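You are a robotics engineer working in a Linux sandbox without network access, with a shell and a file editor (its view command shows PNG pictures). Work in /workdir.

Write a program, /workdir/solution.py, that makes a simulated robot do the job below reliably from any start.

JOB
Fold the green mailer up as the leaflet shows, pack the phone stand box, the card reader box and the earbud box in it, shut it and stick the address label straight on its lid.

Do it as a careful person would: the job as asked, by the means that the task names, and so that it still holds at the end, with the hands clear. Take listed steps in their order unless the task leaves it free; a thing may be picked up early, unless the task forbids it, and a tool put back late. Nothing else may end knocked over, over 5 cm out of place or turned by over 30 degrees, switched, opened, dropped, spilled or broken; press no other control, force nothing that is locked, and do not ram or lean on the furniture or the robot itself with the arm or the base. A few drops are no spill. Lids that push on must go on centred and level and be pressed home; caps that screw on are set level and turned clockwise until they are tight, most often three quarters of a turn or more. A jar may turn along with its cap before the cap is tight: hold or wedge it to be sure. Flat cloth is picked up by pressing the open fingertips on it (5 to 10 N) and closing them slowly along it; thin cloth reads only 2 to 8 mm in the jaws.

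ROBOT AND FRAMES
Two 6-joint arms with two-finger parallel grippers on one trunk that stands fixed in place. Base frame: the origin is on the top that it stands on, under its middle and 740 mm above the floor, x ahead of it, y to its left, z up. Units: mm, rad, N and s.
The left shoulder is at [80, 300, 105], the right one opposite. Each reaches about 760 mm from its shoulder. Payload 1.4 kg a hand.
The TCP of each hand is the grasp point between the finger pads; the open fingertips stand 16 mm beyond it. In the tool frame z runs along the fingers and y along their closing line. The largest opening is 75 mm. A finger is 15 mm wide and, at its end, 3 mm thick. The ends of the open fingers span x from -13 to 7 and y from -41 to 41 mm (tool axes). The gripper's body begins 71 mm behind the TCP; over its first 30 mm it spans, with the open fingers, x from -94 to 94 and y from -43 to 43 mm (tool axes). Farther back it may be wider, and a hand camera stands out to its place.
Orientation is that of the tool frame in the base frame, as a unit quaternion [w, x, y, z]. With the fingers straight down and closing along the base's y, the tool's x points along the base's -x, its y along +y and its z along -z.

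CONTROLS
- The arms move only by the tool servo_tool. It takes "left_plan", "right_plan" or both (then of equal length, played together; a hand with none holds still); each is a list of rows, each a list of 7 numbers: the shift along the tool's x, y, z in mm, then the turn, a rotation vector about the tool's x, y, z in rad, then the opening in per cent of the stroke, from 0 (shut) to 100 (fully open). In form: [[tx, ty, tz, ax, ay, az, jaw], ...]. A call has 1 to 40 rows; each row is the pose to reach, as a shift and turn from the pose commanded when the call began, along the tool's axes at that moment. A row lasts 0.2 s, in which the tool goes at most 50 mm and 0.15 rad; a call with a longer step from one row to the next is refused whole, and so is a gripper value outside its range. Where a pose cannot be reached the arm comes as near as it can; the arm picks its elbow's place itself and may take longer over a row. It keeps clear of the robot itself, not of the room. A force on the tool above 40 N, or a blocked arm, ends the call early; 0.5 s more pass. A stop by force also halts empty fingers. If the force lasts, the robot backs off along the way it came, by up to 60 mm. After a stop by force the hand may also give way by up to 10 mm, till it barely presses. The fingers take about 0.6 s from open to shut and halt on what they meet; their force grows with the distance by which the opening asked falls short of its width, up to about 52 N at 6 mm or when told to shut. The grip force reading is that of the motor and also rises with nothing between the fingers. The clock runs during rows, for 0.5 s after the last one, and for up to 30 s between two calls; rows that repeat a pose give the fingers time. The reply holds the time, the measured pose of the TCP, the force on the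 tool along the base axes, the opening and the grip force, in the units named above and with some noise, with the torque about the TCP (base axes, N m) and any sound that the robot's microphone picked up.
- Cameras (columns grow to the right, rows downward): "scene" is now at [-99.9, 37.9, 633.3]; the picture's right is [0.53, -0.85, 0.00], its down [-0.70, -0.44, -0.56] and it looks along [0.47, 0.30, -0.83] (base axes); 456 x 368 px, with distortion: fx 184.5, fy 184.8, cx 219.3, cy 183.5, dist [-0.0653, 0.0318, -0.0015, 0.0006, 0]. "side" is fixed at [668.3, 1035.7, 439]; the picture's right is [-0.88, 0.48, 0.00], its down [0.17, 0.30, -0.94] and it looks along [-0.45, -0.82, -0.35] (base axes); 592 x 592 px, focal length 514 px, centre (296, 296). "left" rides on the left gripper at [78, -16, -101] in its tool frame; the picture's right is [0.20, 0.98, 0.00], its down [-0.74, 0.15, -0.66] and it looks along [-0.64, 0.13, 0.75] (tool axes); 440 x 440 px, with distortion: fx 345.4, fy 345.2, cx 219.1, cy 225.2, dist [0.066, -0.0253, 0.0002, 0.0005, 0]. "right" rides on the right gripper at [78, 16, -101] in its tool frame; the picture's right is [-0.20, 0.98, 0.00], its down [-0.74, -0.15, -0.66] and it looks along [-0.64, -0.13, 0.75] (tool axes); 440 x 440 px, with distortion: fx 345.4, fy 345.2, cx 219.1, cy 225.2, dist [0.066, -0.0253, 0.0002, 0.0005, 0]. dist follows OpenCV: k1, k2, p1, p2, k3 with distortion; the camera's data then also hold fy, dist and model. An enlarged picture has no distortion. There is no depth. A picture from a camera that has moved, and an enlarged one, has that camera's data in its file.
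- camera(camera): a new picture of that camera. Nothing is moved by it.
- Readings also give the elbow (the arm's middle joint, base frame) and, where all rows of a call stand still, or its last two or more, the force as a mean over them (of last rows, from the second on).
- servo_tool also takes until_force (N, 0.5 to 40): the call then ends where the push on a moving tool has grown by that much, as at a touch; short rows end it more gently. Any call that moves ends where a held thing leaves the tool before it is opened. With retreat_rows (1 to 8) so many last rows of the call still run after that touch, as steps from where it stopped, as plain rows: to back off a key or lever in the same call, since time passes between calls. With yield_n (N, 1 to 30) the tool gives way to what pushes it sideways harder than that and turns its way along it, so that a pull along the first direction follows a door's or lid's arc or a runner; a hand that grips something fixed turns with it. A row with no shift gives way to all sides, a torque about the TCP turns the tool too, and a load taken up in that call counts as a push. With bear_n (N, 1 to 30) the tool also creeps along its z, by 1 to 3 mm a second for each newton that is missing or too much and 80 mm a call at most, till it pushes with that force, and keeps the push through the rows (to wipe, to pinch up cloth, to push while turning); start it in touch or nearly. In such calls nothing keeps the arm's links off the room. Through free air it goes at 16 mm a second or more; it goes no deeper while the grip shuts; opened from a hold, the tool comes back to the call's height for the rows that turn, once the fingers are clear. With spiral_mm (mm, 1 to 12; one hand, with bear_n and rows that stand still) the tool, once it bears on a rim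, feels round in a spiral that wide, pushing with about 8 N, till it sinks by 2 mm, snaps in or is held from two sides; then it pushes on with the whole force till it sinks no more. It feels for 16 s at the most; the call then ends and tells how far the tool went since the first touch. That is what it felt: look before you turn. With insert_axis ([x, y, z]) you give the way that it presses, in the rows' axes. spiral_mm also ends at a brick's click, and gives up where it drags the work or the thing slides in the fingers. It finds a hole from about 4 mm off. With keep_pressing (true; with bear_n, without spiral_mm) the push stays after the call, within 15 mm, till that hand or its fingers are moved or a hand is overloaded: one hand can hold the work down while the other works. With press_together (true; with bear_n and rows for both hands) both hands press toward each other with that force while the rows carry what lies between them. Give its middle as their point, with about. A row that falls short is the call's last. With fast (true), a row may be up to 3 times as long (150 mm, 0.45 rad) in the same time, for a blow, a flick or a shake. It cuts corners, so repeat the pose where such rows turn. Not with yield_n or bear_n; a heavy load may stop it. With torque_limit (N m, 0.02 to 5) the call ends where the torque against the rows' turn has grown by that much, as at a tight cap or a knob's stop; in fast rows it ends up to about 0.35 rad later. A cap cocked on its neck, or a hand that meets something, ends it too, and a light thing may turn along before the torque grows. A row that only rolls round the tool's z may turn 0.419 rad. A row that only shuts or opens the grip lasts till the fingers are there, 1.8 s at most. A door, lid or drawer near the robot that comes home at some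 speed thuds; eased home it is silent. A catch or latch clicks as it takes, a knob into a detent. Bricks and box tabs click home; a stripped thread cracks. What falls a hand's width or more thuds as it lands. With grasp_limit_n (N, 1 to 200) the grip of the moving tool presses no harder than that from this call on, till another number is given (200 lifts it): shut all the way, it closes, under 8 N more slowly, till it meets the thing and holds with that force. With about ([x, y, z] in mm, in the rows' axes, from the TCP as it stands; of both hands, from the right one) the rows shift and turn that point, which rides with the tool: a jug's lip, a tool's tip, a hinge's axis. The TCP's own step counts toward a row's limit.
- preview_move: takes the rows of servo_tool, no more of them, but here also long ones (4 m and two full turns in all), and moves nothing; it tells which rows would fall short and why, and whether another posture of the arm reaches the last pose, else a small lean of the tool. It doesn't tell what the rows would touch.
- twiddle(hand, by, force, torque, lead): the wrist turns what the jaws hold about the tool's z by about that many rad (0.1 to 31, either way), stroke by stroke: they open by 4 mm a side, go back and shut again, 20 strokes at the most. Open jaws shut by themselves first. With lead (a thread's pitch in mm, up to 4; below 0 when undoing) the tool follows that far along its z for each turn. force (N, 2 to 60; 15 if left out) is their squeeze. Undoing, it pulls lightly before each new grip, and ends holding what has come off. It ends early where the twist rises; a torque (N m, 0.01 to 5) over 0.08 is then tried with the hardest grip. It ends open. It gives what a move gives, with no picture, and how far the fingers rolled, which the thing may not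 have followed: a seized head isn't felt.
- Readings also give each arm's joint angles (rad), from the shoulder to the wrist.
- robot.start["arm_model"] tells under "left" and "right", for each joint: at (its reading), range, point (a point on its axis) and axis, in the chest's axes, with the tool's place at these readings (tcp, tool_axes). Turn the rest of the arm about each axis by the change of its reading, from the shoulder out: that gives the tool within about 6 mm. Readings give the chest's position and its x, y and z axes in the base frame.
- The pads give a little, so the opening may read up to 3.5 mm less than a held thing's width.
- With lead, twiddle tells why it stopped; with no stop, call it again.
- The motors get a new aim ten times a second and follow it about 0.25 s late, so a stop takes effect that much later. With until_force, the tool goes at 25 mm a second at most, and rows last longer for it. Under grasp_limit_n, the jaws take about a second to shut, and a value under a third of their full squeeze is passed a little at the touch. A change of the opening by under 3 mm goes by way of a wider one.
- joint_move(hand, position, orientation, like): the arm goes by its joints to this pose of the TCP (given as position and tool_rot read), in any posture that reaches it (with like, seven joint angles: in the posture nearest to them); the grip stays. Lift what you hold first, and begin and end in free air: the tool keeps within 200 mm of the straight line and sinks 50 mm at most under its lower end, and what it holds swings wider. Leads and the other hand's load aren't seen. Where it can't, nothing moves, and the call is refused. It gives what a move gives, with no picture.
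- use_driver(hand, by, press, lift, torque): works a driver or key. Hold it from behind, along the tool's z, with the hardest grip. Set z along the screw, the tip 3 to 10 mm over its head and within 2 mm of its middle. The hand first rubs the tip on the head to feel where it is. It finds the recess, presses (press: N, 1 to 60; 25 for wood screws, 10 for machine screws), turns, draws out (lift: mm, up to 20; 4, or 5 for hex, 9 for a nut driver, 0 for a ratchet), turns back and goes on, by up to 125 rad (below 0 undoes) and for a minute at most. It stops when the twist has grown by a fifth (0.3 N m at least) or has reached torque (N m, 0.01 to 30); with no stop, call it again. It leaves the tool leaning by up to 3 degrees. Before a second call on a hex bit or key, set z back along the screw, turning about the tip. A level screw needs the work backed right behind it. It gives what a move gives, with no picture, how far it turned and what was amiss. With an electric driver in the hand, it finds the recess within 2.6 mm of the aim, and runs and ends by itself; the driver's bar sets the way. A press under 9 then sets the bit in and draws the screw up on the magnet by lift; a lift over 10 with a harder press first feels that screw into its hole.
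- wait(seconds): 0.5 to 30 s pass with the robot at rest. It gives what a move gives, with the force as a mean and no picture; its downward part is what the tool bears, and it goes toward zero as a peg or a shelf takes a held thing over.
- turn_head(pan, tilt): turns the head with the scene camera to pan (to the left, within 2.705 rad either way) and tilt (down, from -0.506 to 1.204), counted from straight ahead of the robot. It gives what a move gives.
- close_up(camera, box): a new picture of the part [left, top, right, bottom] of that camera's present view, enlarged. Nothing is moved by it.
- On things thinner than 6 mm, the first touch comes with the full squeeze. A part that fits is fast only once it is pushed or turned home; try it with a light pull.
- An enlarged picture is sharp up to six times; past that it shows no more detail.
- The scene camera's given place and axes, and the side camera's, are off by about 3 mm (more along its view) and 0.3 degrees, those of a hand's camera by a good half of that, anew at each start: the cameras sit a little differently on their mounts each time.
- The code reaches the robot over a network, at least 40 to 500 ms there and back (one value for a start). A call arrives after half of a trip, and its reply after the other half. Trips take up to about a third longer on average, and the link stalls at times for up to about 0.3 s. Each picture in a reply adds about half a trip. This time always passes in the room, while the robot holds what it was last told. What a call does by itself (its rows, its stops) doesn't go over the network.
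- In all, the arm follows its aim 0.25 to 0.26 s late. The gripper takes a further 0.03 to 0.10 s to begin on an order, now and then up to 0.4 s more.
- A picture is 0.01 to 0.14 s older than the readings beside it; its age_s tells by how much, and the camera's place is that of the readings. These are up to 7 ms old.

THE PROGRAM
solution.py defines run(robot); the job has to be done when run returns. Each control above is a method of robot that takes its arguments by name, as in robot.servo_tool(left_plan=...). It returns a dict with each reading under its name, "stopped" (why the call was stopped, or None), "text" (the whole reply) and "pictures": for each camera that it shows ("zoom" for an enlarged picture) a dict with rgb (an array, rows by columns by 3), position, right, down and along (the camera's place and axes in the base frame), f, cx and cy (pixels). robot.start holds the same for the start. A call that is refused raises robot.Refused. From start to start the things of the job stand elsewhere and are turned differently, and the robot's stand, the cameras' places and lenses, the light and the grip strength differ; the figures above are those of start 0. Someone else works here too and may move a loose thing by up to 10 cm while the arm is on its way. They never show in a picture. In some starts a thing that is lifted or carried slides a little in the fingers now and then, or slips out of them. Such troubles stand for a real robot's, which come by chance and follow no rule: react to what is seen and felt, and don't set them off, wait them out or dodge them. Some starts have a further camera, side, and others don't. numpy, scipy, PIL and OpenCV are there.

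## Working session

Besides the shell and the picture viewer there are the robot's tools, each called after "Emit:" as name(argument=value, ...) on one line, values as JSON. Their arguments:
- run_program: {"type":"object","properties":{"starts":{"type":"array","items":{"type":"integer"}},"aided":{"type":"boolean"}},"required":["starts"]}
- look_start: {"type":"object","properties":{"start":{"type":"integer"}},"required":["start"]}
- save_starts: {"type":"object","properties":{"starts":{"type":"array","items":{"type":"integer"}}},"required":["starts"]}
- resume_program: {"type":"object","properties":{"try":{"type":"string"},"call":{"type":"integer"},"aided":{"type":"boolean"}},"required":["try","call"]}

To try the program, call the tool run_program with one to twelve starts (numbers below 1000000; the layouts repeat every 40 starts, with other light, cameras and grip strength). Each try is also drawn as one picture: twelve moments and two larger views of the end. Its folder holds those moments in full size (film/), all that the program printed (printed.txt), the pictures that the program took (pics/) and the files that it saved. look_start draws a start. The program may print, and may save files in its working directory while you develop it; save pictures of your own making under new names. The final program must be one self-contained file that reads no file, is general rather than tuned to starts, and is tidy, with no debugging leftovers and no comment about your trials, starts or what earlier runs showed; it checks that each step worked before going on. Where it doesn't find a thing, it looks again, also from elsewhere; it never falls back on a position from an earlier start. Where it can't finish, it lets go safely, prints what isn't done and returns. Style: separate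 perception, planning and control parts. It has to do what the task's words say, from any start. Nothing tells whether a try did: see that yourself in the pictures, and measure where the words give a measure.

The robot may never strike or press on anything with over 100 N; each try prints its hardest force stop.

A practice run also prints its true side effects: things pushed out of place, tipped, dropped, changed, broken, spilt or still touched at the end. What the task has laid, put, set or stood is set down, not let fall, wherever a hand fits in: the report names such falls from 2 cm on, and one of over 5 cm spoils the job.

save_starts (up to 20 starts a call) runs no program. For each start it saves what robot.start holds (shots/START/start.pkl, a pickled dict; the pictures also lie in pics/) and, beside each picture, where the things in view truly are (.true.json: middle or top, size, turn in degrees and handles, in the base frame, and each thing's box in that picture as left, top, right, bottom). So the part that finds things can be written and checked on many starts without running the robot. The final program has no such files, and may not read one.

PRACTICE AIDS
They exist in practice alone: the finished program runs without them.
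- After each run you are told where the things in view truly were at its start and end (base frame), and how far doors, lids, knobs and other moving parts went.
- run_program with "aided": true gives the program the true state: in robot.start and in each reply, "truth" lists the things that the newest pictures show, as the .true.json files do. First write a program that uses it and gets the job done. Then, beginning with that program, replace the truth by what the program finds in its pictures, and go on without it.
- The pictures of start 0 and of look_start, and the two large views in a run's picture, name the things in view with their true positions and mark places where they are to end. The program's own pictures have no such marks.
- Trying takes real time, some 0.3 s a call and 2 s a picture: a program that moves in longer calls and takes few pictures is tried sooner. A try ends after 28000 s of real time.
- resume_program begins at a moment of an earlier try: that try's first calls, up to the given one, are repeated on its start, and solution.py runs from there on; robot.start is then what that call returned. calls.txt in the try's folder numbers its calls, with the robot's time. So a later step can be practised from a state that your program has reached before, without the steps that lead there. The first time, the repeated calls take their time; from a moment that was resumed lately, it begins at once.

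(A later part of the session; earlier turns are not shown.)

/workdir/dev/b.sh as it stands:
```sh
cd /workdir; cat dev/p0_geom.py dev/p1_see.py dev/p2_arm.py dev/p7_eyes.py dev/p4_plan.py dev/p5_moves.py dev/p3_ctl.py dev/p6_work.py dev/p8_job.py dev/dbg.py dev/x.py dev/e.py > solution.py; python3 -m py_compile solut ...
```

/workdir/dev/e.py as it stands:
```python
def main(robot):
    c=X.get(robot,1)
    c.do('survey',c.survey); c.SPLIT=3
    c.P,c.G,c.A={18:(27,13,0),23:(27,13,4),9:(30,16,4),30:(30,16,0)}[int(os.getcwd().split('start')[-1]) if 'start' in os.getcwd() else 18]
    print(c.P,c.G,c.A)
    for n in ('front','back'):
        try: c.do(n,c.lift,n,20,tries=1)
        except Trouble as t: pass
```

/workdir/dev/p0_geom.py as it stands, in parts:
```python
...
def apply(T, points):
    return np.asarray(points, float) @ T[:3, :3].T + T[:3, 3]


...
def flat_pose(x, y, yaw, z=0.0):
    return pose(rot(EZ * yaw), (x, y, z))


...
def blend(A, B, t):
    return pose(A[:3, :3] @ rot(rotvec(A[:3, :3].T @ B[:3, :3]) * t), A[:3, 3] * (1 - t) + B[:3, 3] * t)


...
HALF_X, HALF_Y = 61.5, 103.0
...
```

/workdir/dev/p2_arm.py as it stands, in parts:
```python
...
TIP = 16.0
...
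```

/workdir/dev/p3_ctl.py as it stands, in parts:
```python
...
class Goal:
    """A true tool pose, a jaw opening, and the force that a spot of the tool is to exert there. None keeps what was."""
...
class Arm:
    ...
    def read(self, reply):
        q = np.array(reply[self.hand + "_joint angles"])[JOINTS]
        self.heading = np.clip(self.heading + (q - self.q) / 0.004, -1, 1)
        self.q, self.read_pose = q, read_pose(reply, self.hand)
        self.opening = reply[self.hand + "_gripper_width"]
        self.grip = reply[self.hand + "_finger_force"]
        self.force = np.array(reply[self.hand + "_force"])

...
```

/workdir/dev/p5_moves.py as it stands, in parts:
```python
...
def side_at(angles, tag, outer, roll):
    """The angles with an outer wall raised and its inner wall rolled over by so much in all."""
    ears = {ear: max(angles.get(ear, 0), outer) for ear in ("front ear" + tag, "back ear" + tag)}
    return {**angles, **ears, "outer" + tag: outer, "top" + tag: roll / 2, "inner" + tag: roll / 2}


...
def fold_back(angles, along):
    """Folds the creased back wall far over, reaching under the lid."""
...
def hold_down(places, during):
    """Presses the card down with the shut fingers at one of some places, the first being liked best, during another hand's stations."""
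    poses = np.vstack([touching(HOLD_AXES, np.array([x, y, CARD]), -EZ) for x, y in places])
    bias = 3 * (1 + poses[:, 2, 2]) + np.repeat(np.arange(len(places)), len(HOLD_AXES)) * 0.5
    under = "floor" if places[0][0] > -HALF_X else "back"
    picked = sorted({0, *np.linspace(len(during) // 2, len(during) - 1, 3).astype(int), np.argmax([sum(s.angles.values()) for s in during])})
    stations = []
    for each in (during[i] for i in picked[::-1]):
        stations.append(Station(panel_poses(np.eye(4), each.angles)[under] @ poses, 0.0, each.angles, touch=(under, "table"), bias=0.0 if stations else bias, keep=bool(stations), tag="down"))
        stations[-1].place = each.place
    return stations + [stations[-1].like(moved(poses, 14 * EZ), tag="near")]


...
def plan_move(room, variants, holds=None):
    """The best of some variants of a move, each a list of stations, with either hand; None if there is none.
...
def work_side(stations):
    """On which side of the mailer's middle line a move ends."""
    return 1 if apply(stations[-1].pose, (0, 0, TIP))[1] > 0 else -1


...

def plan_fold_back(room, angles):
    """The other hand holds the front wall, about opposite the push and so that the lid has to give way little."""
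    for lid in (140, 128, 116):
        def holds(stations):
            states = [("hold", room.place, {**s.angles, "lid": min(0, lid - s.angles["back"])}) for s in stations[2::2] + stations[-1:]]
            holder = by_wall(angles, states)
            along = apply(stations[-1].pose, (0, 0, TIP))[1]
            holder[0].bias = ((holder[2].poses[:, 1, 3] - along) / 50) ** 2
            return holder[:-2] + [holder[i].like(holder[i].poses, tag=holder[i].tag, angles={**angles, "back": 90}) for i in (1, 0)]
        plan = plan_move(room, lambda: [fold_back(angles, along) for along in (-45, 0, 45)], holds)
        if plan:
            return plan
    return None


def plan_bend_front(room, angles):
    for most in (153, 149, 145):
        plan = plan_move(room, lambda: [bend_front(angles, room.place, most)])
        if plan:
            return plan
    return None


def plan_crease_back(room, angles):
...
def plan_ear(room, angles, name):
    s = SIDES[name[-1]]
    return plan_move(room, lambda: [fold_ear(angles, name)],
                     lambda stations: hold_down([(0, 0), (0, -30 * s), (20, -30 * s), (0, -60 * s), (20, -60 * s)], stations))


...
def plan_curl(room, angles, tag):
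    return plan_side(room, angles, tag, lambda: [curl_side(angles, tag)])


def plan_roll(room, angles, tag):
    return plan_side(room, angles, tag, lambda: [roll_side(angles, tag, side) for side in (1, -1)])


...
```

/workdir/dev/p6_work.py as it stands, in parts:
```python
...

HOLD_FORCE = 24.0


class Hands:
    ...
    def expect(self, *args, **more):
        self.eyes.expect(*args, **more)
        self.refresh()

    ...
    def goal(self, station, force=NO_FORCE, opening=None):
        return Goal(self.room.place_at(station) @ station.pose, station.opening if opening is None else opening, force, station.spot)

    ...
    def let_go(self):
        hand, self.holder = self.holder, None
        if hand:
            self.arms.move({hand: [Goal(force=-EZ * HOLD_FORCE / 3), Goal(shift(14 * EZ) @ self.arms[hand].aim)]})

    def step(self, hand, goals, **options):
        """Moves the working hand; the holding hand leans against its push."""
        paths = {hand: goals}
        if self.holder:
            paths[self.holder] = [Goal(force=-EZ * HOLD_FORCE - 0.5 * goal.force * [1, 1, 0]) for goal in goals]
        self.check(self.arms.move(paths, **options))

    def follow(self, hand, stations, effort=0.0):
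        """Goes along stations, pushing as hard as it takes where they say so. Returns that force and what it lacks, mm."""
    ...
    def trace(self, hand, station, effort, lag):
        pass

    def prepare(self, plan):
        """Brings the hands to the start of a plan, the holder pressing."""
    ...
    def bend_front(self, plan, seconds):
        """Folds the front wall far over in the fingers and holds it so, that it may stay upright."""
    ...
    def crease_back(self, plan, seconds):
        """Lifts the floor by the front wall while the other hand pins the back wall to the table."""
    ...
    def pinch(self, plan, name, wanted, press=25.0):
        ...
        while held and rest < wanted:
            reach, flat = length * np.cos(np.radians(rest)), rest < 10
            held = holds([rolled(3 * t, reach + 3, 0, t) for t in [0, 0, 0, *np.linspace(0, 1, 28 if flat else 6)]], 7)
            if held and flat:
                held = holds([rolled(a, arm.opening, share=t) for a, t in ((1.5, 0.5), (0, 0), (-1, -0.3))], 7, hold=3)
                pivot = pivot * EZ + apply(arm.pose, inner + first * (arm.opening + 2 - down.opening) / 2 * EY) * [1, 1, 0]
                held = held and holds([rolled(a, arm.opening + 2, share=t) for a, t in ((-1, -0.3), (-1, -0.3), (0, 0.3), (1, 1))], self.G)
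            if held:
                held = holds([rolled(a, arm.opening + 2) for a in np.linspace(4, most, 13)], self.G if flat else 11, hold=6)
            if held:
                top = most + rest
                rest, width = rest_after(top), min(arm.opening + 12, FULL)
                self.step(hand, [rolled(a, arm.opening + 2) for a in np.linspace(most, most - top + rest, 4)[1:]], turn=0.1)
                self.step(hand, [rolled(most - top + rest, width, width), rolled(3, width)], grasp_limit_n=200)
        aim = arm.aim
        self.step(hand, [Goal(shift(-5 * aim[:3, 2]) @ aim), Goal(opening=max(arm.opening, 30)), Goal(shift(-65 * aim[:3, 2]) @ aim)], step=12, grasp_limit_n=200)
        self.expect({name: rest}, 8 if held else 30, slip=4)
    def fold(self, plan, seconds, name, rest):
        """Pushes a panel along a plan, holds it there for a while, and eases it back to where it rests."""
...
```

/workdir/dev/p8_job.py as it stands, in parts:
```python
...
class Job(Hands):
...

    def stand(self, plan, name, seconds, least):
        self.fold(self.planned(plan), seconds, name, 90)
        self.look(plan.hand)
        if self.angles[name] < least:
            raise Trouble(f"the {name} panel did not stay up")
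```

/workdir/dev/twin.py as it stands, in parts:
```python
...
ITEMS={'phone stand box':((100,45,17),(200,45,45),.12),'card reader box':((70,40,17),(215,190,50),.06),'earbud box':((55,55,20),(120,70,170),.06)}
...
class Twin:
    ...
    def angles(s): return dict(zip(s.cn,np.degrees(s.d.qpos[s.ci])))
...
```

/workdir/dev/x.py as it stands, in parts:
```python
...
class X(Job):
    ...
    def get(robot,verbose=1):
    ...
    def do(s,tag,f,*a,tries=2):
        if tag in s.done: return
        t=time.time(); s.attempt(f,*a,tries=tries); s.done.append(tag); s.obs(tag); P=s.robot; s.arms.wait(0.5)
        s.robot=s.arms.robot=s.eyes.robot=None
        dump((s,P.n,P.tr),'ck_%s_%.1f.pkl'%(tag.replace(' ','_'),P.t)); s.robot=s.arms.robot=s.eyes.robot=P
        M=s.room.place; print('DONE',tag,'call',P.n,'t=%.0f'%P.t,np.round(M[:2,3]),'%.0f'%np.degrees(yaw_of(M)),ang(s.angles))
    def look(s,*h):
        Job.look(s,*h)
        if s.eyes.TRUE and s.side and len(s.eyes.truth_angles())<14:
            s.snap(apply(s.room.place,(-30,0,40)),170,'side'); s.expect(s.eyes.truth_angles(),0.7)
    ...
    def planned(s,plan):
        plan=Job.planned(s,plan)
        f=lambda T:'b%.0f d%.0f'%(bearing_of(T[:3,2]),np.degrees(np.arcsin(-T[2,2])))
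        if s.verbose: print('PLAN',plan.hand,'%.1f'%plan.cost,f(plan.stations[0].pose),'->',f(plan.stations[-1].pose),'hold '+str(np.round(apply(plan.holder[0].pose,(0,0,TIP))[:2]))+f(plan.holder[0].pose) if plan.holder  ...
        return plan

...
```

```bash
cd /workdir; export MALLOC_TRIM_THRESHOLD_=1000000000 MALLOC_MMAP_THRESHOLD_=1000000000
python3 - <<'E'
import re
p='dev/p5_moves.py'; s=open(p).read()
a=s.index('def plan_fold_back'); b=s.index('def plan_bend_front')
s=s[:a]+'''def plan_fold_back(room, angles):
    """The lid sweeps over the floor, so the other hand holds the flat side wall next to the push."""
    def holds(stations):
        return hold_down([(x, y * work_side(stations)) for y in (120, 135, 150, 162) for x in (10, 30)], stations)
    return plan_move(room, lambda: [fold_back(angles, along) for along in (-82, 82)], holds)


'''+s[b:]
s=s.replace('''    under = "floor" if places[0][0] > -HALF_X else "back"
''','''    x, y = places[0]
    under = "back" if x < -HALF_X else "floor" if abs(y) < HALF_Y else "outer+" if y > 0 else "outer-"
''')
s=s.replace('''picked = sorted({0, *np.linspace(len(during) // 2, len(during) - 1, 3).astype(int), np.argmax([sum(s.angles.values()) for s in during])})''','''picked = sorted({0, *np.linspace(len(during) // 2, len(during) - 1, 4).astype(int)})''')
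open(p,'w').write(s)
p='dev/t30.py'; s=open(p).read()
s=re.sub(r"        if p and n=='back'.*\n","        if p and n=='back': o+='(y%.0f h%s %s)'%(apply(p.stations[-1].pose,(0,0,TIP))[1],np.round(apply(p.holder[-2].pose,(0,0,TIP))[:2]),bdr(p.holder[2].pose))\n",s)
open(p,'w').write(s)
E
cd dev; DBG=1 python3 t30.py "[(300,100,8)]" back;  python3 t30.py "[(300,40,0),(280,70,0),(320,70,0),(300,70,15),(300,70,-15),(300,0,0),(300,130,0)]" back; cat p3_ctl.py
```

```text
   left actor ok 0.8 (0,26,-90)->(-16,25,-90)
   left actor ok 0.9 (-19,42,-18)->(0,51,-18)
   right actor ok 1.0 (38,42,36)->(0,51,18)
   right actor ok 0.9 (0,26,90)->(16,25,90)
   right holder ok 0.5 (72,77,-36)->(72,77,-36)
(300, 100, 8)  back:l1.1(y-83 h[  30. -121.] (72,77,-36)) 14s
(300, 40, 0)  back:r1.2(y82 h[ 11. 135.] (-67,51,108)) 15s
(280, 70, 0)  back:-- 12s
(320, 70, 0)  back:r1.3(y83 h[ 30. 151.] (-131,64,-36)) 16s
(300, 70, 15)  back:l0.8(y-83 h[  30. -121.] (72,77,-36)) 14s
(300, 70, -15)  back:r2.3(y-82 h[  30. -151.] (0,77,-72)) 17s
(300, 0, 0)  back:l1.2(y-83 h[  30. -136.] (72,77,-36)) 18s
(300, 130, 0)  back:-- 14s


# ----------------------------------------------------------------------------
# Control, part 1: moving the arms
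# ----------------------------------------------------------------------------

LAG = np.array([0.7, 3.0, 1.5, 10, 9.5, 8]) * 1e-3  # by how much friction keeps each turning joint behind its aim
STIFFNESS = np.array([250, 450, 450, 25, 25, 20.0])  # N m for each rad that a joint is held off its aim
NO_FORCE = np.zeros(3)


class Trouble(Exception):
    """A step did not work."""


def read_pose(reply, hand):
    w, x, y, z = reply[hand + "_tool_rot"]
    return pose(Rotation.from_quat([x, y, z, w]).as_matrix(), reply[hand + "_position"])


class Goal:
    """A true tool pose, a jaw opening, and the force that a spot of the tool is to exert there. None keeps what was."""

    def __init__(self, pose=None, opening=None, force=NO_FORCE, spot=(0, 0, TIP)):
        self.pose, self.opening, self.force, self.spot = pose, opening, force, spot


class Arm:
    """What is known of one arm: its readings, and the aim that it was last given."""

    def __init__(self, hand, start):
        self.hand = hand
        self.kin = Kinematics(start["arm_model"][hand], np.array(start["chest position"]))
        self.heading = np.zeros(6)
        self.q = self.kin.rest.copy()
        self.read(start)
        self.aim_here()
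        self.jaw = min(self.opening, FULL)
        self.mount = inv(self.read_pose) @ View(start["pictures"][hand]).pose

    def read(self, reply):
        q = np.array(reply[self.hand + "_joint angles"])[JOINTS]
        self.heading = np.clip(self.heading + (q - self.q) / 0.004, -1, 1)
        self.q, self.read_pose = q, read_pose(reply, self.hand)
        self.opening = reply[self.hand + "_gripper_width"]
        self.grip = reply[self.hand + "_finger_force"]
        self.force = np.array(reply[self.hand + "_force"])

    def aim_here(self):
        self.q_aim, self.sent = self.q.copy(), self.read_pose
        self.trim, self.drive, self.give = np.zeros((3, 6))

    @property
    def true_q(self):
        return self.q + self.kin.departure(self.q, self.heading)

    @property
    def pose(self):
        """Where the tool truly is."""
        return self.kin.forward(self.true_q)

    @property
    def aim(self):
        return self.kin.true_pose(self.q_aim)

    @property
    def tip(self):
        return apply(self.pose, (0, 0, TIP))

    def camera(self, q, heading, errors):
        """Where the hand's camera is at some readings, if the arm errs so."""
        tool = self.kin.frame_for(errors) @ self.kin.as_read(q + self.kin.departure(q, heading, errors))
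        return tool @ self.mount @ pose(rot(errors[27:30]), errors[24:27])

    def levers(self, q, spot):
        """How a spot of the tool moves with each joint, mm for each rad."""
        T, places, turns = self.kin.chain(q)
        return np.cross(turns, apply(T, spot) - places)

    def yielding(self, q, force, spot):
        """How far the soft joints give when a spot of the tool exerts a force."""
        return self.levers(q, spot) @ force / 1000 / STIFFNESS

    def softness(self, spot):
        """The matrix that turns a force at a spot of the tool into the mm that it gives."""
        levers = self.levers(self.q, spot)
        return levers.T @ (levers / STIFFNESS[:, None]) / 1000


class Arms:
    """Moves both arms along paths of true tool poses."""

    def __init__(self, robot):
        self.robot = robot
        self.arm = {hand: Arm(hand, robot.start) for hand in HANDS}
        self.reply = robot.start

    def __getitem__(self, hand):
        return self.arm[hand]

    def take(self, reply):
        self.reply = reply
        if "left_position" in reply:
            for arm in self.arm.values():
                arm.read(reply)
        return reply

    def wait(self, seconds):
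        self.take(self.robot.wait(seconds=seconds))

    def move(self, paths, step=30.0, turn=0.12, hold=0, **options):
        """Runs paths {hand: [Goal, ...]} side by side in straight pieces. Returns None, or why the move ended early."""
        stops = {}
        for hand, path in paths.items():
            arm = self.arm[hand]
            stops[hand] = [(arm.aim, arm.give, arm.jaw)]
            for goal in path:
                T, _, jaw = stops[hand][-1]
                T = T if goal.pose is None else goal.pose
                give = arm.yielding(arm.kin.inverse(T), goal.force, goal.spot)
                stops[hand].append((T, give, jaw if goal.opening is None else goal.opening))
        rows = {hand: [] for hand in paths}
        for i in range(1, max(len(s) for s in stops.values())):
            ends = {hand: (s[min(i, len(s)) - 1], s[min(i, len(s) - 1)]) for hand, s in stops.items()}
            gaps = [gap(a[0], b[0]) for a, b in ends.values()]
            count = max(1, *(int(np.ceil(max(d / step, a / turn) - 1e-3)) for d, a in gaps))
            for hand, (a, b) in ends.items():
                for t in np.arange(1, count + 1) / count:
                    q = self.arm[hand].kin.inverse(blend(a[0], b[0], t))
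                    rows[hand].append((q, a[1] + (b[1] - a[1]) * t, a[2] + (b[2] - a[2]) * t))
        return self.play({hand: r + r[-1:] * hold for hand, r in rows.items()}, **options)

    def play(self, rows, **options):
        """Runs rows {hand: [(joint readings, the joints' give, opening), ...]} of equal length."""
        rows = self.within_limits(rows, 2.8 if options.get("fast") else 1)
        for first in range(0, len(next(iter(rows.values()))), 40):
            plans, last = {}, {}
            for hand, all_rows in rows.items():
                arm, plans[hand + "_plan"] = self.arm[hand], []
                for q, give, jaw in all_rows[first:first + 40]:
                    arm.drive = np.clip(arm.drive + (q - arm.q_aim) / 0.003, -1, 1)
                    arm.trim = arm.trim * np.exp(-np.abs(q - arm.q_aim).max())
                    arm.q_aim, arm.give, arm.jaw = q, give, jaw
                    T = arm.kin.as_read(np.clip(q + give + arm.trim + LAG * arm.drive, arm.kin.low, arm.kin.high))
                    D = inv(arm.sent) @ T
                    plans[hand + "_plan"].append([*map(float, D[:3, 3]), *map(float, rotvec(D[:3, :3])),
                                                  float(np.clip(100 * jaw / FULL, 0, 100))])
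                    last[hand] = T
            reply = self.take(self.robot.servo_tool(**plans, **options))
            short = [line for line in reply["text"].splitlines() if "out of reach" in line or "short by" in line]
            for hand in rows:
                arm = self.arm[hand]
                arm.sent = last[hand]
                if reply["stopped"] or any(line.startswith(hand) for line in short):
                    arm.aim_here()
            if reply["stopped"] or short:
                return reply["stopped"] or short[0]
        return None

    def within_limits(self, rows, pace):
        """The same rows, with more put in wherever a step would be too long."""
        def fill(a, b):
            share = 0
            for hand in rows:
                ends = np.array([a[hand][0] + a[hand][1], b[hand][0] + b[hand][1]])
                distance, angle = gap(*self.arm[hand].kin.forward(ends))
                share = max(share, distance / 38 / pace, angle / 0.105 / pace, np.abs(ends[0] - ends[1]).max() / 0.2 / pace)
            if share <= 1:
                return [b]
            count = int(np.ceil(share))
            parts = [{h: tuple(u + (v - u) * i / count for u, v in zip(a[h], b[h])) for h in rows} for i in range(count + 1)]
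            return [row for pair in zip(parts, parts[1:]) for row in fill(*pair)]

        done = [{hand: (self.arm[hand].q_aim, self.arm[hand].give, self.arm[hand].jaw) for hand in rows}]
        for row in zip(*rows.values()):
            done += fill(done[-1], dict(zip(rows, row)))
        return {hand: [row[hand] for row in done[1:]] for hand in rows}

    def settle(self, hands, tries=3, tolerance=0.8):
        """Trims the aims in free air until the tools stand where they are wanted."""
        for _ in range(tries):
            off = [self.arm[h] for h in hands if np.linalg.norm(self.arm[h].tip - apply(self.arm[h].aim, (0, 0, TIP))) > tolerance]
            if not off:
                break
            for arm in off:
                arm.trim = np.clip(arm.trim + 0.7 * (arm.q_aim - arm.q), -0.03, 0.03)
            self.play({arm.hand: [(arm.q_aim, arm.give, arm.jaw)] * 2 for arm in off})
```

```bash
cd /workdir; python3 - <<'E'
p='dev/p6_work.py'; s=open(p).read()
s=s.replace('self.G)','SQUEEZE)').replace('self.G if flat','SQUEEZE if flat').replace('HOLD_FORCE = 24.0\n','HOLD_FORCE = 24.0\nSQUEEZE = 20\n')
s+='''
    def roll(self, plan, tag):
        """Rolls an inner wall over and squeezes it against the outer one till its tabs are home."""
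        hand, (*rolling, squeeze, loose, off) = plan.hand, plan.stations
        self.prepare(plan)
        self.follow(hand, rolling)
        self.step(hand, [self.goal(squeeze), Goal(opening=0)], step=4, hold=3, grasp_limit_n=200)
        self.trace(hand, squeeze, 0, 0)
        self.step(hand, [self.goal(loose)], hold=1)
        self.trace(hand, loose, 0, 0)
        self.step(hand, [self.goal(off)])
        self.let_go()
        self.expect(side_at(self.angles, tag, 90, 180), 8, slip=4)
'''
open(p,'w').write(s)
p='dev/p8_job.py'; s=open(p).read()
a=s.index('    def stand(self')
s=s[:a]+'''    def stand_front(self):
        plan = self.planned(plan_bend_front(self.room, self.angles))
        self.bend_front(plan, 15)
        self.look(plan.hand)

    def lift_back(self):
        plan = self.planned(plan_crease_back(self.room, self.angles))
        self.crease_back(plan, 6)
        self.look(plan.hand)

    def stand_back(self):
        plan = self.planned(plan_fold_back(self.room, self.angles))
        self.fold(plan, 15, "back", 90)
        self.look(plan.hand)

    def turn_ear(self, name):
        plan = self.planned(plan_ear(self.room, self.angles, name))
        self.fold(plan, 10, name, 85)
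        self.look(plan.hand)

    def curl(self, tag):
        plan = self.planned(plan_curl(self.room, self.angles, tag))
        self.fold(plan, 3, "outer" + tag, 45)
        self.look(plan.hand)

    def lock_side(self, tag):
        plan = self.planned(plan_roll(self.room, self.angles, tag))
        self.roll(plan, tag)
        self.look(plan.hand)
'''
open(p,'w').write(s)
p='dev/x.py'; s=open(p).read()
s=s.replace("plan.holder[0].pose","plan.holder[-2].pose")
open(p,'w').write(s)
open('dev/e.py','w').write('''def main(robot):
    c=X.get(robot,1); W=flat_pose(305,75,np.radians(10))
    c.do('survey',c.survey)
    for n in ITEMS:
        if n in c.room.things: c.do('park '+n[:4],c.park,n,[blend(c.room.place,W,t) for t in (0,.5,1)])
    c.do('pf',c.lift,'front',45,tries=4)
    c.do('slide',c.move_mailer,W)
    for t in '-+': c.do('pi'+t,c.lift,'inner'+t,20,tries=3)
    c.do('bend',c.stand_front)
    c.do('crease',c.lift_back)
    c.do('back',c.stand_back)
    for n in ('front ear-','back ear-','front ear+','back ear+'): c.do(n,c.turn_ear,n)
    for t in '-+':
        c.do('curl'+t,c.curl,t); c.do('roll'+t,c.lock_side,t,tries=1)
''')
E
sh dev/b.sh; cat dev/tw.py; sed -n 1,30p dev/twin.py; cat dev/l.sh; export MALLOC_TRIM_THRESHOLD_=1000000000 MALLOC_MMAP_THRESHOLD_=1000000000; timeout 560 python3 dev/tw.py 18 | tail -5; cut -c1-170 /tmp/tw/log.txt | tail -70
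```

```text
# python3 dev/tw.py START [k=v ...] : runs solution.py on the twin
import sys; sys.path.insert(0,'/workdir/dev')
from twin import *
kw={a.split('=')[0]:eval(a.split('=',1)[1]) for a in sys.argv[2:]}; filming=kw.pop('film',None)
t0=time.time(); r=Twin(int(sys.argv[1]),**kw); r.filming=filming; os.makedirs('/tmp/tw',exist_ok=True); os.chdir('/tmp/tw')
g={'__name__':'solution'}; exec(compile(open('/workdir/solution.py').read(),'solution.py','exec'),g); g['CAL23']={h:list(r.kin[h].errors) for h in HANDS}; g['TW']=r
try: g['run'](r)
finally:
    print('sim %.0fs real %.0fs calls %d peak %.0fN hits %s'%(r.d.time,time.time()-t0,r.calls,r.peak,r.hits))
    if r.film: r.save()
"""Local MuJoCo stand-in for the robot (dev only)."""
import mujoco, os, sys
for _f in ('p0_geom','p1_see','p2_arm','dbg'): exec(open(f'/workdir/dev/{_f}.py').read())
from scipy.spatial import ConvexHull
PAR=dict(mu_f=1.0,mu_c=0.45,mu_t=0.4,k=1.7,y0=17,f=5,h0=.85,h1=.55,tau=7,noslip=0,dt=0.002,kp=[250,450,450,25,25,20],lag=[.7,3,1.5,10,9.5,8])
TN={'front':'front wall','back':'back wall','lid':'lid','tuck':'tuck flap'}
for t,s in (('+','right'),('-','left')):
    for a,b in (('front ear','front ear'),('back ear','back ear'),('outer','outer wall'),('top','wall top'),('inner','inner wall'),('wing','lid wing')): TN[a+t]=s+' '+b
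ITEMS={'phone stand box':((100,45,17),(200,45,45),.12),'card reader box':((70,40,17),(215,190,50),.06),'earbud box':((55,55,20),(120,70,170),.06)}
def things(s):
    T={}
    for f in glob.glob(f'/workdir/shots/{s%40}/pics/*.true.json'):
        for t in json.load(open(f))['things']: T[t['name'].replace('green mailer ','')]=t
    return T
def mailer(T):
    m=T['green mailer']; y=np.radians(m['yaw']); c=np.array(m['centre'][:2]); best=None
    for k in range(4):
        M=flat_pose(*c,y+k*np.pi/2); e=0
        for n,p in PANELS.items():
            if n in TN and TN[n] in T: e+=np.linalg.norm(apply(M,[*p.outline.mean(0),0])[:2]-T[TN[n]]['centre'][:2])
        if 'inside' in T: e+=np.linalg.norm(apply(M,[-4,0,0])[:2]-T['inside']['top'][:2])
        if best is None or e<best[0]: best=e,M
    return best[1]
def S(v): return ' '.join('%.6g'%x for x in np.ravel(v))
def Q(R): x,y,z,w=Rotation.from_matrix(R).as_quat(); return [w,x,y,z]
class Refused(Exception): pass
class Twin:
    Refused=Refused
    def __init__(s,start,errors=True,angles=None,place=None,aided=True,items=True,**par):
        s.P=P={**PAR,**par}; s.aided=aided; s.rng=rng=np.random.default_rng(start); s.number=start
# l.sh [n]: logs of the newest run(s)
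N=$(ls /workdir/runs | tail -1 | cut -c1-3); for R in /workdir/runs/${N}_*; do echo == $(basename $R); grep -v '^ *[~^]*$' $R/log.txt | grep -v '^  File\|^Traceback\|^    [a-z]' | cut -c1-${2:-170} | tail -${1:-200}; done
Trouble('the inner- flap did not stay up')
sim 334s real 108s calls 137 peak 36N hits {}
PLAN left 0.4 b0 d90 -> b0 d35 
  near [95 25 14] e [1 1 0] f0 l0.0 w74.5 g0 [ 1  1 -1] M[1 0] y0 t0 
  feel 0.2
  down [94 23  4] e [ 0 -1  1] f0 l3.6 w65.6 g7 [ 1  1 22] M[1 0] y0 t0 front=3
  down [95 23  2] e [ 1 -1 -1] f0 l-0.0 w63.6 g7 [ 2  0 27] M[1 0] y0 t0 
  down [100  23   3] e [ 6 -1  0] f0 l2.2 w51.0 g20 [ 5 -4 21] M[ 0 -1] y-0 t0 front=2
  down [65 23  5] e [-30  -1   2] f0 l49.3 w-0.0 g20 [0 1 3] M[1 0] y-0 t0 front=7
lift: the front flap did not stay up
PLAN left 0.4 b0 d90 -> b0 d35 
  near [94 24 14] e [0 0 0] f0 l0.0 w74.5 g0 [-1  1  1] M[1 0] y0 t0 
  feel -0.0
  down [92 24  4] e [-2  0  1] f0 l3.3 w66.4 g7 [ 1  1 27] M[1 0] y0 t0 front=11
  down [93 24  1] e [-1  0 -2] f0 l-0.3 w64.0 g7 [ 2 -4 22] M[1 0] y-0 t0 
  down [95 24  3] e [1 0 0] f0 l1.5 w60.1 g20 [ 1  1 30] M[1 0] y-0 t0 front=10
  down [79 24 32] e [-15   0  29] f0 l55.6 w56.6 g20 [-5  1 34] M[-1  0] y-0 t0 front=65
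  down [96 23  4] e [ 1 -1  1] f0 l4.4 w58.9 g7 [ 1  0 27] M[0 0] y-0 t6 front=10
  down [79 23 31] e [-15  -1  28] f0 l55.8 w57.7 g11 [-3  4 32] M[-2  0] y0 t0 front=53
  down [104  23   6] e [10 -1  3] f0 l7.2 w62.9 g7 [ 5  3 26] M[11  1] y-0 t3 front=13 back=-4
  down [80 22 30] e [-14  -2  27] f0 l55.1 w61.2 g11 [ 4  0 22] M[1 0] y0 t0 front=58
lift: the front flap did not stay up
PLAN left 0.4 b0 d90 -> b0 d35 
  near [94 24 14] e [0 0 0] f0 l0.0 w74.5 g0 [ 0 -1  3] M[1 0] y0 t0 
  feel 0.1
  down [89 24  4] e [-5  0  1] f0 l3.1 w63.2 g7 [-2 -2 21] M[0 0] y0 t0 front=26
  down [74 24 27] e [-20   0  24] f0 l54.0 w54.7 g11 [-2 -1 21] M[-3  0] y0 t0 front=81
  down [83 24  3] e [-11   0   0] f0 l2.7 w49.4 g7 [ 1  4 27] M[-2  0] y0 t0 front=43
  down [67 24 20] e [-27   0  17] f0 l53.6 w36.8 g11 [-11  -2  26] M[-3  0] y-0 t0 front=106
DONE pf call 133 t=210 [269. 170.] 12 front=54
PLAN left 0.1 b-90 d78 -> b-90 d78 
  astride [84  0 22] e [0 0 0] f0 l0.0 w62.7 g0 [ 2 -2  1] M[1 0] y0 t0 
  grip [49  0 32] e [-13   0   4] f0 l0.0 w2.7 g52 [-2  0 16] M[-13   0] y1 t0 front=87
  slide [ 73 -91  31] e [ 11 -91   3] f0 l0.0 w2.8 g52 [-2  4  9] M[ 12 -89] y-2 t0 front=89
PLAN left 0.1 b-90 d78 -> b-90 d78 
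  astride [81 -6 18] e [-3 -6 -4] f0 l0.0 w63.0 g0 [-1  3 -1] M[1 0] y0 t0 
  grip [53 -5 28] e [-8 -5  0] f0 l0.0 w2.8 g52 [-8  1 15] M[-8 -1] y0 t0 front=88
  slide [66 -4 28] e [ 4 -4  0] f0 l0.0 w2.7 g52 [ 0 -1  9] M[4 0] y1 t0 front=86
DONE slide call 158 t=241 [292.  79.] 10 front=54
PLAN right 0.8 b0 d66 -> b-61 d32 
  near [   6 -208   16] e [0 0 0] f0 l0.0 w75.0 g0 [ 2 -1  0] M[1 0] y0 t0 
  feel -0.2
  down [   5 -207    6] e [0 1 0] f0 l3.6 w66.1 g7 [ 1 -4 27] M[ 1 -1] y-0 t0 inner-=3
  down [   5 -207    4] e [ 0  1 -2] f0 l-0.2 w66.1 g7 [-4 -3 30] M[ 2 -1] y-0 t0 
  down [   5 -212    5] e [ 0 -4  0] f0 l2.2 w54.9 g20 [ 0 -2 31] M[ 2 -1] y-0 t0 inner-=2
  down [   2 -175    7] e [-3 32  1] f0 l49.8 w-0.0 g20 [-1  0  5] M[-1  4] y0 t0 
lift: the inner- flap did not stay up
PLAN right 0.8 b0 d66 -> b-61 d32 
  near [   6 -208   16] e [ 0 -1  0] f0 l0.0 w75.0 g0 [ 2 -4  0] M[1 0] y0 t0 
  feel -0.2
  down [   5 -206    6] e [0 1 0] f0 l3.5 w66.1 g7 [-4 -4 25] M[ 1 -1] y-0 t0 inner-=3
  down [   5 -207    4] e [ 0  1 -2] f0 l-0.2 w65.6 g7 [-2 -2 26] M[ 1 -1] y-0 t0 
  down [   5 -212    5] e [ 0 -5 -1] f0 l2.2 w54.5 g20 [ 0 -3 31] M[ 1 -1] y-0 t0 inner-=2
  down [   2 -175    7] e [-3 32  1] f0 l49.9 w-0.0 g20 [-1  0  4] M[-1  4] y0 t0 
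lift: the inner- flap did not stay up
PLAN left 0.7 b0 d82 -> b-80 d35 
  near [   4 -208   15] e [ 0 -1  0] f0 l0.0 w75.0 g0 [ 1 -2 -1] M[1 0] y0 t0 
  feel -0.6
  down [   4 -207    3] e [0 1 0] f0 l3.4 w66.1 g7 [-3  1 26] M[ 1 -1] y-0 t0 inner-=2
  down [   4 -208    1] e [ 0  0 -2] f0 l-0.2 w64.8 g7 [ 2 -4 27] M[ 1 -1] y-0 t0 
  down [   4 -213    3] e [ 0 -6 -1] f0 l2.2 w52.5 g20 [ 1 -4 28] M[ 1 -1] y-0 t0 inner-=2
  down [  -4 -178    5] e [-8 30  1] f0 l51.1 w-0.0 g20 [ 2 -3 13] M[-3  6] y-1 t0 
lift: the inner- flap did not stay up
Traceback (most recent call last):
  File "solution.py", line 2290, in do
    t=time.time(); s.attempt(f,*a,tries=tries); s.done.append(tag); s.obs(tag); P=s.robot; s.arms.wait(0.5)
                   ~~~~~~~~~^^^^^^^^^^^^^^^^^^
  File "solution.py", line 2093, in attempt
    return step(*args)
  File "solution.py", line 2166, in lift
    raise Trouble(f"the {name} flap did not stay up")
solution.Trouble: the inner- flap did not stay up
```

```bash
cd /workdir; sed -i 's/^SQUEEZE = 20/SQUEEZE = 13/' dev/p6_work.py; cat dev/p7_eyes.py; sed -n 30,45p dev/twin.py
```

```text
# ----------------------------------------------------------------------------
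# Perception, part 2: what is believed about the things, the arms and the cameras
# ----------------------------------------------------------------------------

ITEMS = {"phone stand box": BoxShape("red", (100, 45, 17)), "card reader box": BoxShape("yellow", (70, 40, 17)),
         "earbud box": BoxShape("purple", (55, 55, 20))}
FEEDER = (120, 118, 75)
LABEL = BoxShape("white", (100, 92, 0.2), FEEDER[2])
LABEL_AHEAD = 37.0  # how far the label's middle lies from the feeder's, along the label's y
SHAPES = {"mailer": CARD_SHAPE, "label": LABEL, **ITEMS}


class Belief:
    """Named lists of numbers with their joint covariance."""

    def __init__(self):
        self.slot, self.mean, self.doubt = {}, np.zeros(0), np.zeros((0, 0))

    def __contains__(self, name):
        return name in self.slot

    def __getitem__(self, name):
        return self.mean[self.slot[name]]

    def spread(self, name):
        return np.sqrt(np.diag(self.doubt)[self.slot[name]])

    def put(self, name, values, spread, part=slice(None)):
        """Sets values afresh, forgetting what was known of them."""
        if name not in self.slot:
            self.slot[name] = len(self.mean) + np.arange(len(values))
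            self.mean, self.doubt = np.pad(self.mean, (0, len(values))), np.pad(self.doubt, (0, len(values)))
        at = self.slot[name][part]
        self.mean[at], self.doubt[at], self.doubt[:, at] = values, 0, 0
        self.doubt[at, at] = np.square(spread)

    def blur(self, name, spread, part=slice(None), keep=1.0):
        """Adds doubt to some values, after shrinking them to a share."""
        at = self.slot[name][part]
        self.mean[at] *= keep
        self.doubt[at] *= keep
        self.doubt[:, at] *= keep
        self.doubt[at, at] += np.square(spread)

    def sensitivity(self, source, eye):
        """How a camera shifts and turns, in its own axes, with all the values; eye(errors) gives its pose."""
        errors, H = self[source], np.zeros((6, len(self.mean)))
        back = inv(eye(errors))
        for at, step in zip(self.slot[source], np.eye(len(errors)) * 1e-5):
            D = back @ eye(errors + step)
            H[:, at] = np.r_[D[:3, 3], D[2, 1], D[0, 2], D[1, 0]] / 1e-5
        return H

    def fit(self, view, name, reaches, rough=False):
        """Fits a thing to a picture, and takes over what that tells if the fit is good. Returns the parts sought and met."""
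        shape, camera, values = SHAPES[name], view.eye(self[view.source]), self[name]
        H = np.vstack([self.sensitivity(view.source, view.eye), np.eye(len(self.mean))[self.slot[name]]])
        L = np.linalg.cholesky(H @ self.doubt @ H.T + 1e-10 * np.eye(len(H)))

        def model(z):
            y = L @ z
            return camera @ pose(rot(y[3:6]), y[:3]), shape.poses(values + y[6:])

        z = fit_outline(view, shape, model, np.zeros(len(H)), 9) if rough else np.zeros(len(H))
        z, doubt, names, met = fit_edges(view, shape, model, z, reaches)
        good = met.sum() >= max(15, 0.5 * len(met)) and np.abs(z).max() < 5
        if good:
            gain = self.doubt @ np.linalg.solve(L, H).T
            self.mean = self.mean + gain @ z
            self.doubt = self.doubt + gain @ (doubt - np.eye(len(z))) @ gain.T
            view.pose = view.eye(self[view.source])
        self.last = z, names, met
        return good


def top_view(view, image, height, low, high, cell):
    """An image of a view as seen from above on a level plane, rows along x, and where the view shows that plane."""
    x, y = np.meshgrid(np.arange(low[0], high[0], cell), np.arange(low[1], high[1], cell), indexing="ij")
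    uv = view.project(np.stack([x, y, 0 * x + height], -1))
    return view.sample(image, uv), view.clear(uv)


def search_mailer(view, cell=5.0, radius=66):
    """Where the flat blank best covers the green in a picture, and what share of it is seen there."""
    low = np.array([-500.0, -1000.0])
    green, clear = top_view(view, view.colour("green"), CARD, low, (1000, 1000), cell)
    votes, best = (np.where(green > 0.04, 1, -1) * clear).astype(np.float32), (0, None)
    for yaw in np.radians(np.arange(0, 360, 5)):
        stamp = np.zeros((2 * radius + 1,) * 2, np.float32)
        for panel in PANELS.values():
            cv2.fillPoly(stamp, [np.round((panel.outline @ rot(EZ * yaw)[:2, :2].T)[:, ::-1] / cell + radius).astype(np.int32)], 1)
        _, score, _, at = cv2.minMaxLoc(cv2.matchTemplate(votes, stamp, cv2.TM_CCORR) / stamp.sum())
        if score > best[0]:
            best = score, [*(low + (np.array(at[::-1]) + radius) * cell), wrap(yaw)]
    return best[1], best[0]


def search_box(view, shape, near=None):
    """Where patches of a box's colour and of about its size lie, the likeliest or nearest first."""
    mask = ((view.colour(shape.colour) > 0.06) & (view.blocked == 0)).astype(np.uint8)
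    count, _, stats, middles = cv2.connectedComponentsWithStats(cv2.morphologyEx(mask, cv2.MORPH_CLOSE, np.ones((3, 3))))
    found, half = [], shape.size[2] / 2
    for area, middle in zip(stats[1:, 4], view.ground(middles[1:], shape.foot + half) if count > 1 else ()):
        whole = cv2.contourArea(cv2.convexHull(view.project(middle + shape.corners - EZ * half).astype(np.float32)))
        if 0.3 < area / max(whole, 1) < 1.8 and np.linalg.norm(middle[:2]) < 1100:
            found.append((abs(np.log(area / whole)) if near is None else np.linalg.norm(middle[:2] - near[:2]), *middle[:2]))
    return [np.array(each[1:]) for each in sorted(found)]


def feeder_side(view, xy, yaw):
    """The label's yaw at which its feeder best covers the dark grey round it, and what share of the feeder is that grey."""
    def patch(shape, T):
        mask = np.zeros_like(view.blocked)
        cv2.fillConvexPoly(mask, cv2.convexHull(view.project(apply(T, shape.corners)).astype(np.int32)), 1)
        return (mask > 0) & (view.blocked == 0)

    label = patch(LABEL, LABEL.poses([*xy, yaw])["box"])
    if not label.any():
        return yaw, 0.0
    dark = (view.light < 0.5 * np.percentile(view.light[label], 90)) & (view.shares[..., 2] > view.shares[..., 0] - 0.01) & (view.colour("green") < 0.04)
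    yaws = yaw + np.arange(4) * np.pi / 2
    bodies = [patch(BoxShape(None, FEEDER), flat_pose(*xy, a) @ shift(-LABEL_AHEAD * EY)) & ~label for a in yaws]
    best = np.argmax([(2 * dark[body] - 1).sum() for body in bodies])
    return wrap(yaws[best]), dark[bodies[best]].sum() / max(bodies[best].sum(), 1)


class Ground:
    """A map of where bare table has been seen."""

    CELL, LOW, HIGH = 8.0, np.array([-600.0, -1000.0]), np.array([1000.0, 1000.0])

    def __init__(self, view, place):
        """Learns the table's colour from beside the blank."""
        uv = view.project(apply(place, [(x, y, 0) for x in np.arange(-300, 100, 10) for y in np.arange(-260, 261, 10)]))[None]
        shares = view.sample(view.shares, uv)[view.clear(uv) & (view.sample(view.colour("green"), uv) < 0.03) & (view.sample(view.shares[..., 0] - view.shares[..., 2], uv) > 0.03)]
        self.tint = np.median(shares - shares[:, 1:2], 0)
        self.bare = np.zeros(np.ceil((self.HIGH - self.LOW) / self.CELL).astype(int), bool)

    def add(self, view):
        off = np.linalg.norm(view.shares - view.shares[..., 1:2] - self.tint, axis=2).astype(np.float32)
        off, clear = top_view(view, off, 0, self.LOW, self.HIGH, self.CELL)
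        self.bare |= cv2.morphologyEx((clear & (off < 0.035)).astype(np.uint8), cv2.MORPH_OPEN, np.ones((3, 3))) > 0

    def cells(self, xy):
        return np.clip(np.round((np.asarray(xy)[..., :2] - self.LOW) / self.CELL).astype(int), 0, np.array(self.bare.shape) - 1)

    def room_at(self, xy):
        """How far bare table reaches all round some points."""
        distance = cv2.distanceTransform(self.bare.astype(np.uint8), cv2.DIST_L2, 3) * self.CELL
        return distance[tuple(np.moveaxis(self.cells(xy), -1, 0))]


def best_yaw(view, shape, xy):
    patches, yaws = Patches(view, shape.colour, 110), np.radians(np.arange(0, 180, 9))
    return yaws[np.argmin([(patches.misses(shape, view.pose, shape.poses([*xy, yaw])) ** 2).sum() for yaw in yaws])]


class Eyes:
    """Takes pictures and keeps the belief up to date with them."""

    def __init__(self, arms):
        self.arms, self.robot, self.belief = arms, arms.robot, Belief()
        self.belief.put("scene", np.zeros(6), [2.5, 2.5, 5, .005, .005, .005])
        for hand in HANDS:
            self.belief.put(hand, arms[hand].kin.errors, Kinematics.SPREAD)
        self.posture = {hand: arms[hand].q for hand in HANDS}
        self.head = self.robot.start["pictures"]["scene"]

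    def prepared(self, view, source, eye):
        """A view from the best-known place of its camera, with the robot blocked out."""
        view.source, view.eye, view.pose = source, eye, eye(self.belief[source])
        for hand in HANDS:
            arm, doubt = self.arms[hand], min(2.5 + 400 * self.belief.spread(hand)[:3].min(), 12)
            view.block_hand(arm.pose, arm.opening, 3.5 if hand == source else doubt)
            balls = np.c_[arm_balls(arm.kin, arm.true_q, arm.opening), RADII][RADII > 9]
            view.block_balls(np.vstack([balls[-9:] if hand == source else balls + [0, 0, 0, doubt / 2], [(*arm.kin.base[:2], z, 45) for z in (20, 60)]]))
        view.block_balls(POLE[:-2])
        return view

    def scene_view(self, picture):
        view = View(picture)
        given = view.pose
        return self.prepared(view, "scene", lambda errors: given @ pose(rot(errors[3:]), errors[:3]))

    def hand_view(self, hand, picture=None):
        picture = picture or self.arms.take(self.robot.camera(camera=hand))["pictures"][hand]
        arm = self.arms[hand]
        q, heading, keep = arm.q, arm.heading, np.exp(-np.linalg.norm(arm.q - self.posture[hand]) / 0.6)
        self.belief.blur(hand, Kinematics.SPREAD[Kinematics.LOCAL] * np.sqrt(1 - keep ** 2), Kinematics.LOCAL, keep)
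        self.posture[hand] = q
        return self.prepared(View(picture), hand, lambda errors: arm.camera(q, heading, errors))

    def turn_head(self, point):
        pan = np.clip(np.arctan2(point[1], point[0] + 160), -2.7, 2.7)
        self.arms.take(self.robot.turn_head(pan=float(pan), tilt=float(min(np.arctan2(630, np.hypot(point[0] + 100, point[1])), 1.2))))
        return self.whole_view()

    def whole_view(self):
        self.head = self.arms.take(self.robot.camera(camera="scene"))["pictures"]["scene"]
        return self.scene_view(self.head)

    def head_view(self, point, radius):
        """An enlarged picture of a ball, from the head."""
        points = point + radius * np.vstack([np.eye(3), -np.eye(3)[:2]])
        head = View(self.head)
        if not head.shows(head.project(points), 0).all():
            head = self.turn_head(point)
        uv = np.clip(head.project(points), 0, head.size)
        half = min(max(np.ptp(uv, axis=0).max() / 2, 36), head.size.min() / 2)
        middle = np.clip((uv.min(0) + uv.max(0)) / 2, half, head.size - half)
        box = [int(v) for v in (*(middle - half), *(middle + half))]
        return self.scene_view(self.arms.take(self.robot.close_up(camera="scene", box=box))["pictures"]["zoom"])

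    def fit(self, view, name, reaches=(7, 4, 2.5, 2), rough=False):
        good = self.belief.fit(view, name, reaches, rough)
        self.recall(self.belief)
        return good

    def find_box(self, view, name):
        """Looks for a box anywhere in a picture; one from the head is enlarged for it."""
        shape, known = SHAPES[name], name in self.belief
        for xy in search_box(view, shape, self.belief[name] if known else None)[:3]:
            if shape is LABEL and feeder_side(view, xy, best_yaw(view, shape, xy))[1] < 0.5:
                continue
            close = self.head_view(np.r_[xy, shape.foot], 0.5 * shape.size[0] + 50) if view.source == "scene" else view
            xy = [*search_box(close, shape, xy), xy][0]
            yaw, was = best_yaw(close, shape, xy), self.belief[name][2] if known else 0.0
            yaw = was + wrap(yaw - was, np.pi / 2 if shape.size[0] == shape.size[1] else np.pi)
            before = copy.deepcopy(self.belief)
            self.belief.put(name, [*xy, feeder_side(close, xy, yaw)[0] if shape is LABEL else yaw], [12, 12, 0.2])
            if self.fit(close, name, rough=shape is not LABEL):
                return True
            self.recall(before)
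        return False

    def find_blank(self, view):
        place, share = search_mailer(view)
        if share < 0.3:
            return False
        self.belief.put("mailer", np.r_[place, np.zeros(len(CARD_SHAPE.creases))], np.r_[10, 10, 0.06, np.full(len(CARD_SHAPE.creases), 0.1)])
        self.ground = Ground(view, self.place)
        self.ground.add(view)
        return self.fit(self.head_view(apply(self.place, (-60, 0, 0)), 240), "mailer", (12, 7, 4, 3))

    def track(self, view):
        """Fits the mailer to a picture; if it is not where it was, looks farther round."""
        self.belief.blur("mailer", [0.5, 0.5, 0.003], slice(3))
        if self.fit(view, "mailer"):
            return True
        before = copy.deepcopy(self.belief)
        self.belief.blur("mailer", [40, 40, 0.15], slice(3))
        if len(before.last[2]) >= 30 and self.fit(view, "mailer", (12, 7, 4, 2.5, 2), rough=True):
            return True
        self.recall(before)
        return False

    def recall(self, belief):
        self.belief = belief
        for hand in HANDS:
            self.arms[hand].kin.adopt(belief[hand])

    def expect(self, angles=(), spread=3.0, place=None, slip=0.0):
        """Takes note of what a move should have done to the mailer, and by how many mm that may have slipped."""
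        for name in angles:
            self.belief.put("mailer", angles[name], spread, 3 + CARD_SHAPE.creases.index(name))
        if place is not None:
            self.belief.put("mailer", [*place[:2, 3], yaw_of(place)], np.zeros(3), slice(3))
        self.belief.blur("mailer", [slip, slip, slip / 120], slice(3))

    def solids(self):
        """The loose things that have been found."""
        found = {name: Box(shape.poses(self.belief[name])["box"], shape.size) for name, shape in ITEMS.items() if name in self.belief}
        if "label" in self.belief:
            place = flat_pose(*self.belief["label"])
            found["feeder"] = Box(place @ shift(-LABEL_AHEAD * EY), FEEDER)
            found["label"] = Box(place @ shift((LABEL.foot - 2) * EZ), (*LABEL.size[:2], 4))
        return found

    @property
    def place(self):
        return flat_pose(*self.belief["mailer"][:3])

    @property
    def angles(self):
        return dict(zip(CARD_SHAPE.creases, self.belief["mailer"][3:]))
        s.P=P={**PAR,**par}; s.aided=aided; s.rng=rng=np.random.default_rng(start); s.number=start
        s.st=st=pickle.load(open(f'/workdir/shots/{start%40}/start.pkl','rb')); T=things(start)
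        s.kin={h:Kinematics(st['arm_model'][h],np.array(st['chest position'])) for h in HANDS}
        for h in HANDS:
            if errors: s.kin[h].errors=rng.normal(0,1,41)*Kinematics.SPREAD*0.1; s.kin[h].errors[12:24]=0
        s.mount={h:inv(s._rp(st,h))@View(st['pictures'][h]).pose for h in HANDS}
        meshes=[]; s.colour={}
        def mesh(pts): meshes.append(f'<mesh name="m{len(meshes)}" vertex="{S(np.array(pts)/1000)}"/>'); return f'type="mesh" mesh="m{len(meshes)-1}"'
        def cap(a,b,r,t='capsule'): return f'type="{t}" fromto="{S(np.r_[a,b]/1000)}" size="{r/1000}"'
        body=''; act=''; eq=''
        for hi,h in enumerate(HANDS):
            K=s.kin[h]; F,pl,tu=K.chain(np.zeros(6)); tp=lambda p:apply(F,p); ct=f'contype="{2<<hi}" conaffinity="{1|8|(4>>hi)}"'; g=lambda n,x,c='.25 .25 .26':f'<geom name="{h} {n}" {x} {ct} mass="0" rgba="{c} 1" friction="{P["mu_f"]}" priority="1"/>'
            G=['',g('upper',cap(pl[1]+EZ*50,pl[2],33),'.8 .8 .8'),g('fore',cap(pl[2]-EX*60+EZ*30,pl[3],30),'.8 .8 .8')+g('elbow',cap(pl[2]-EY*15,pl[2]+EY*15,40)),
               g('wrist',cap(pl[3],pl[4]-EX*60,22))+g('motor',cap(pl[4]-EX*38,pl[4]-EX*100,31,'cylinder')),g('j6',cap(tp((-44,0,-185)),tp((-44,0,-130)),31,'cylinder')),
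               g('body',cap(tp((-44,0,-130)),tp((-44,0,-75)),31,'cylinder'))+g('rail',mesh([tp((x,y,z)) for x in(-96,7) for y in(-43,43) for z in(-75,-60)]))+g('lump',mesh([tp((x,y,z)) for x in(-97,-70) for y in(-20,20) for z in(-98,-73)]))
               +g('camera',mesh(apply(F@s.mount[h],[(x,y,z) for x in(-13,13) for y in(-13,13) for z in(-22,-2)])))+g('rod',cap(tp((-20,0,-110)),apply(F@s.mount[h],(0,0,-14)),4))]
```

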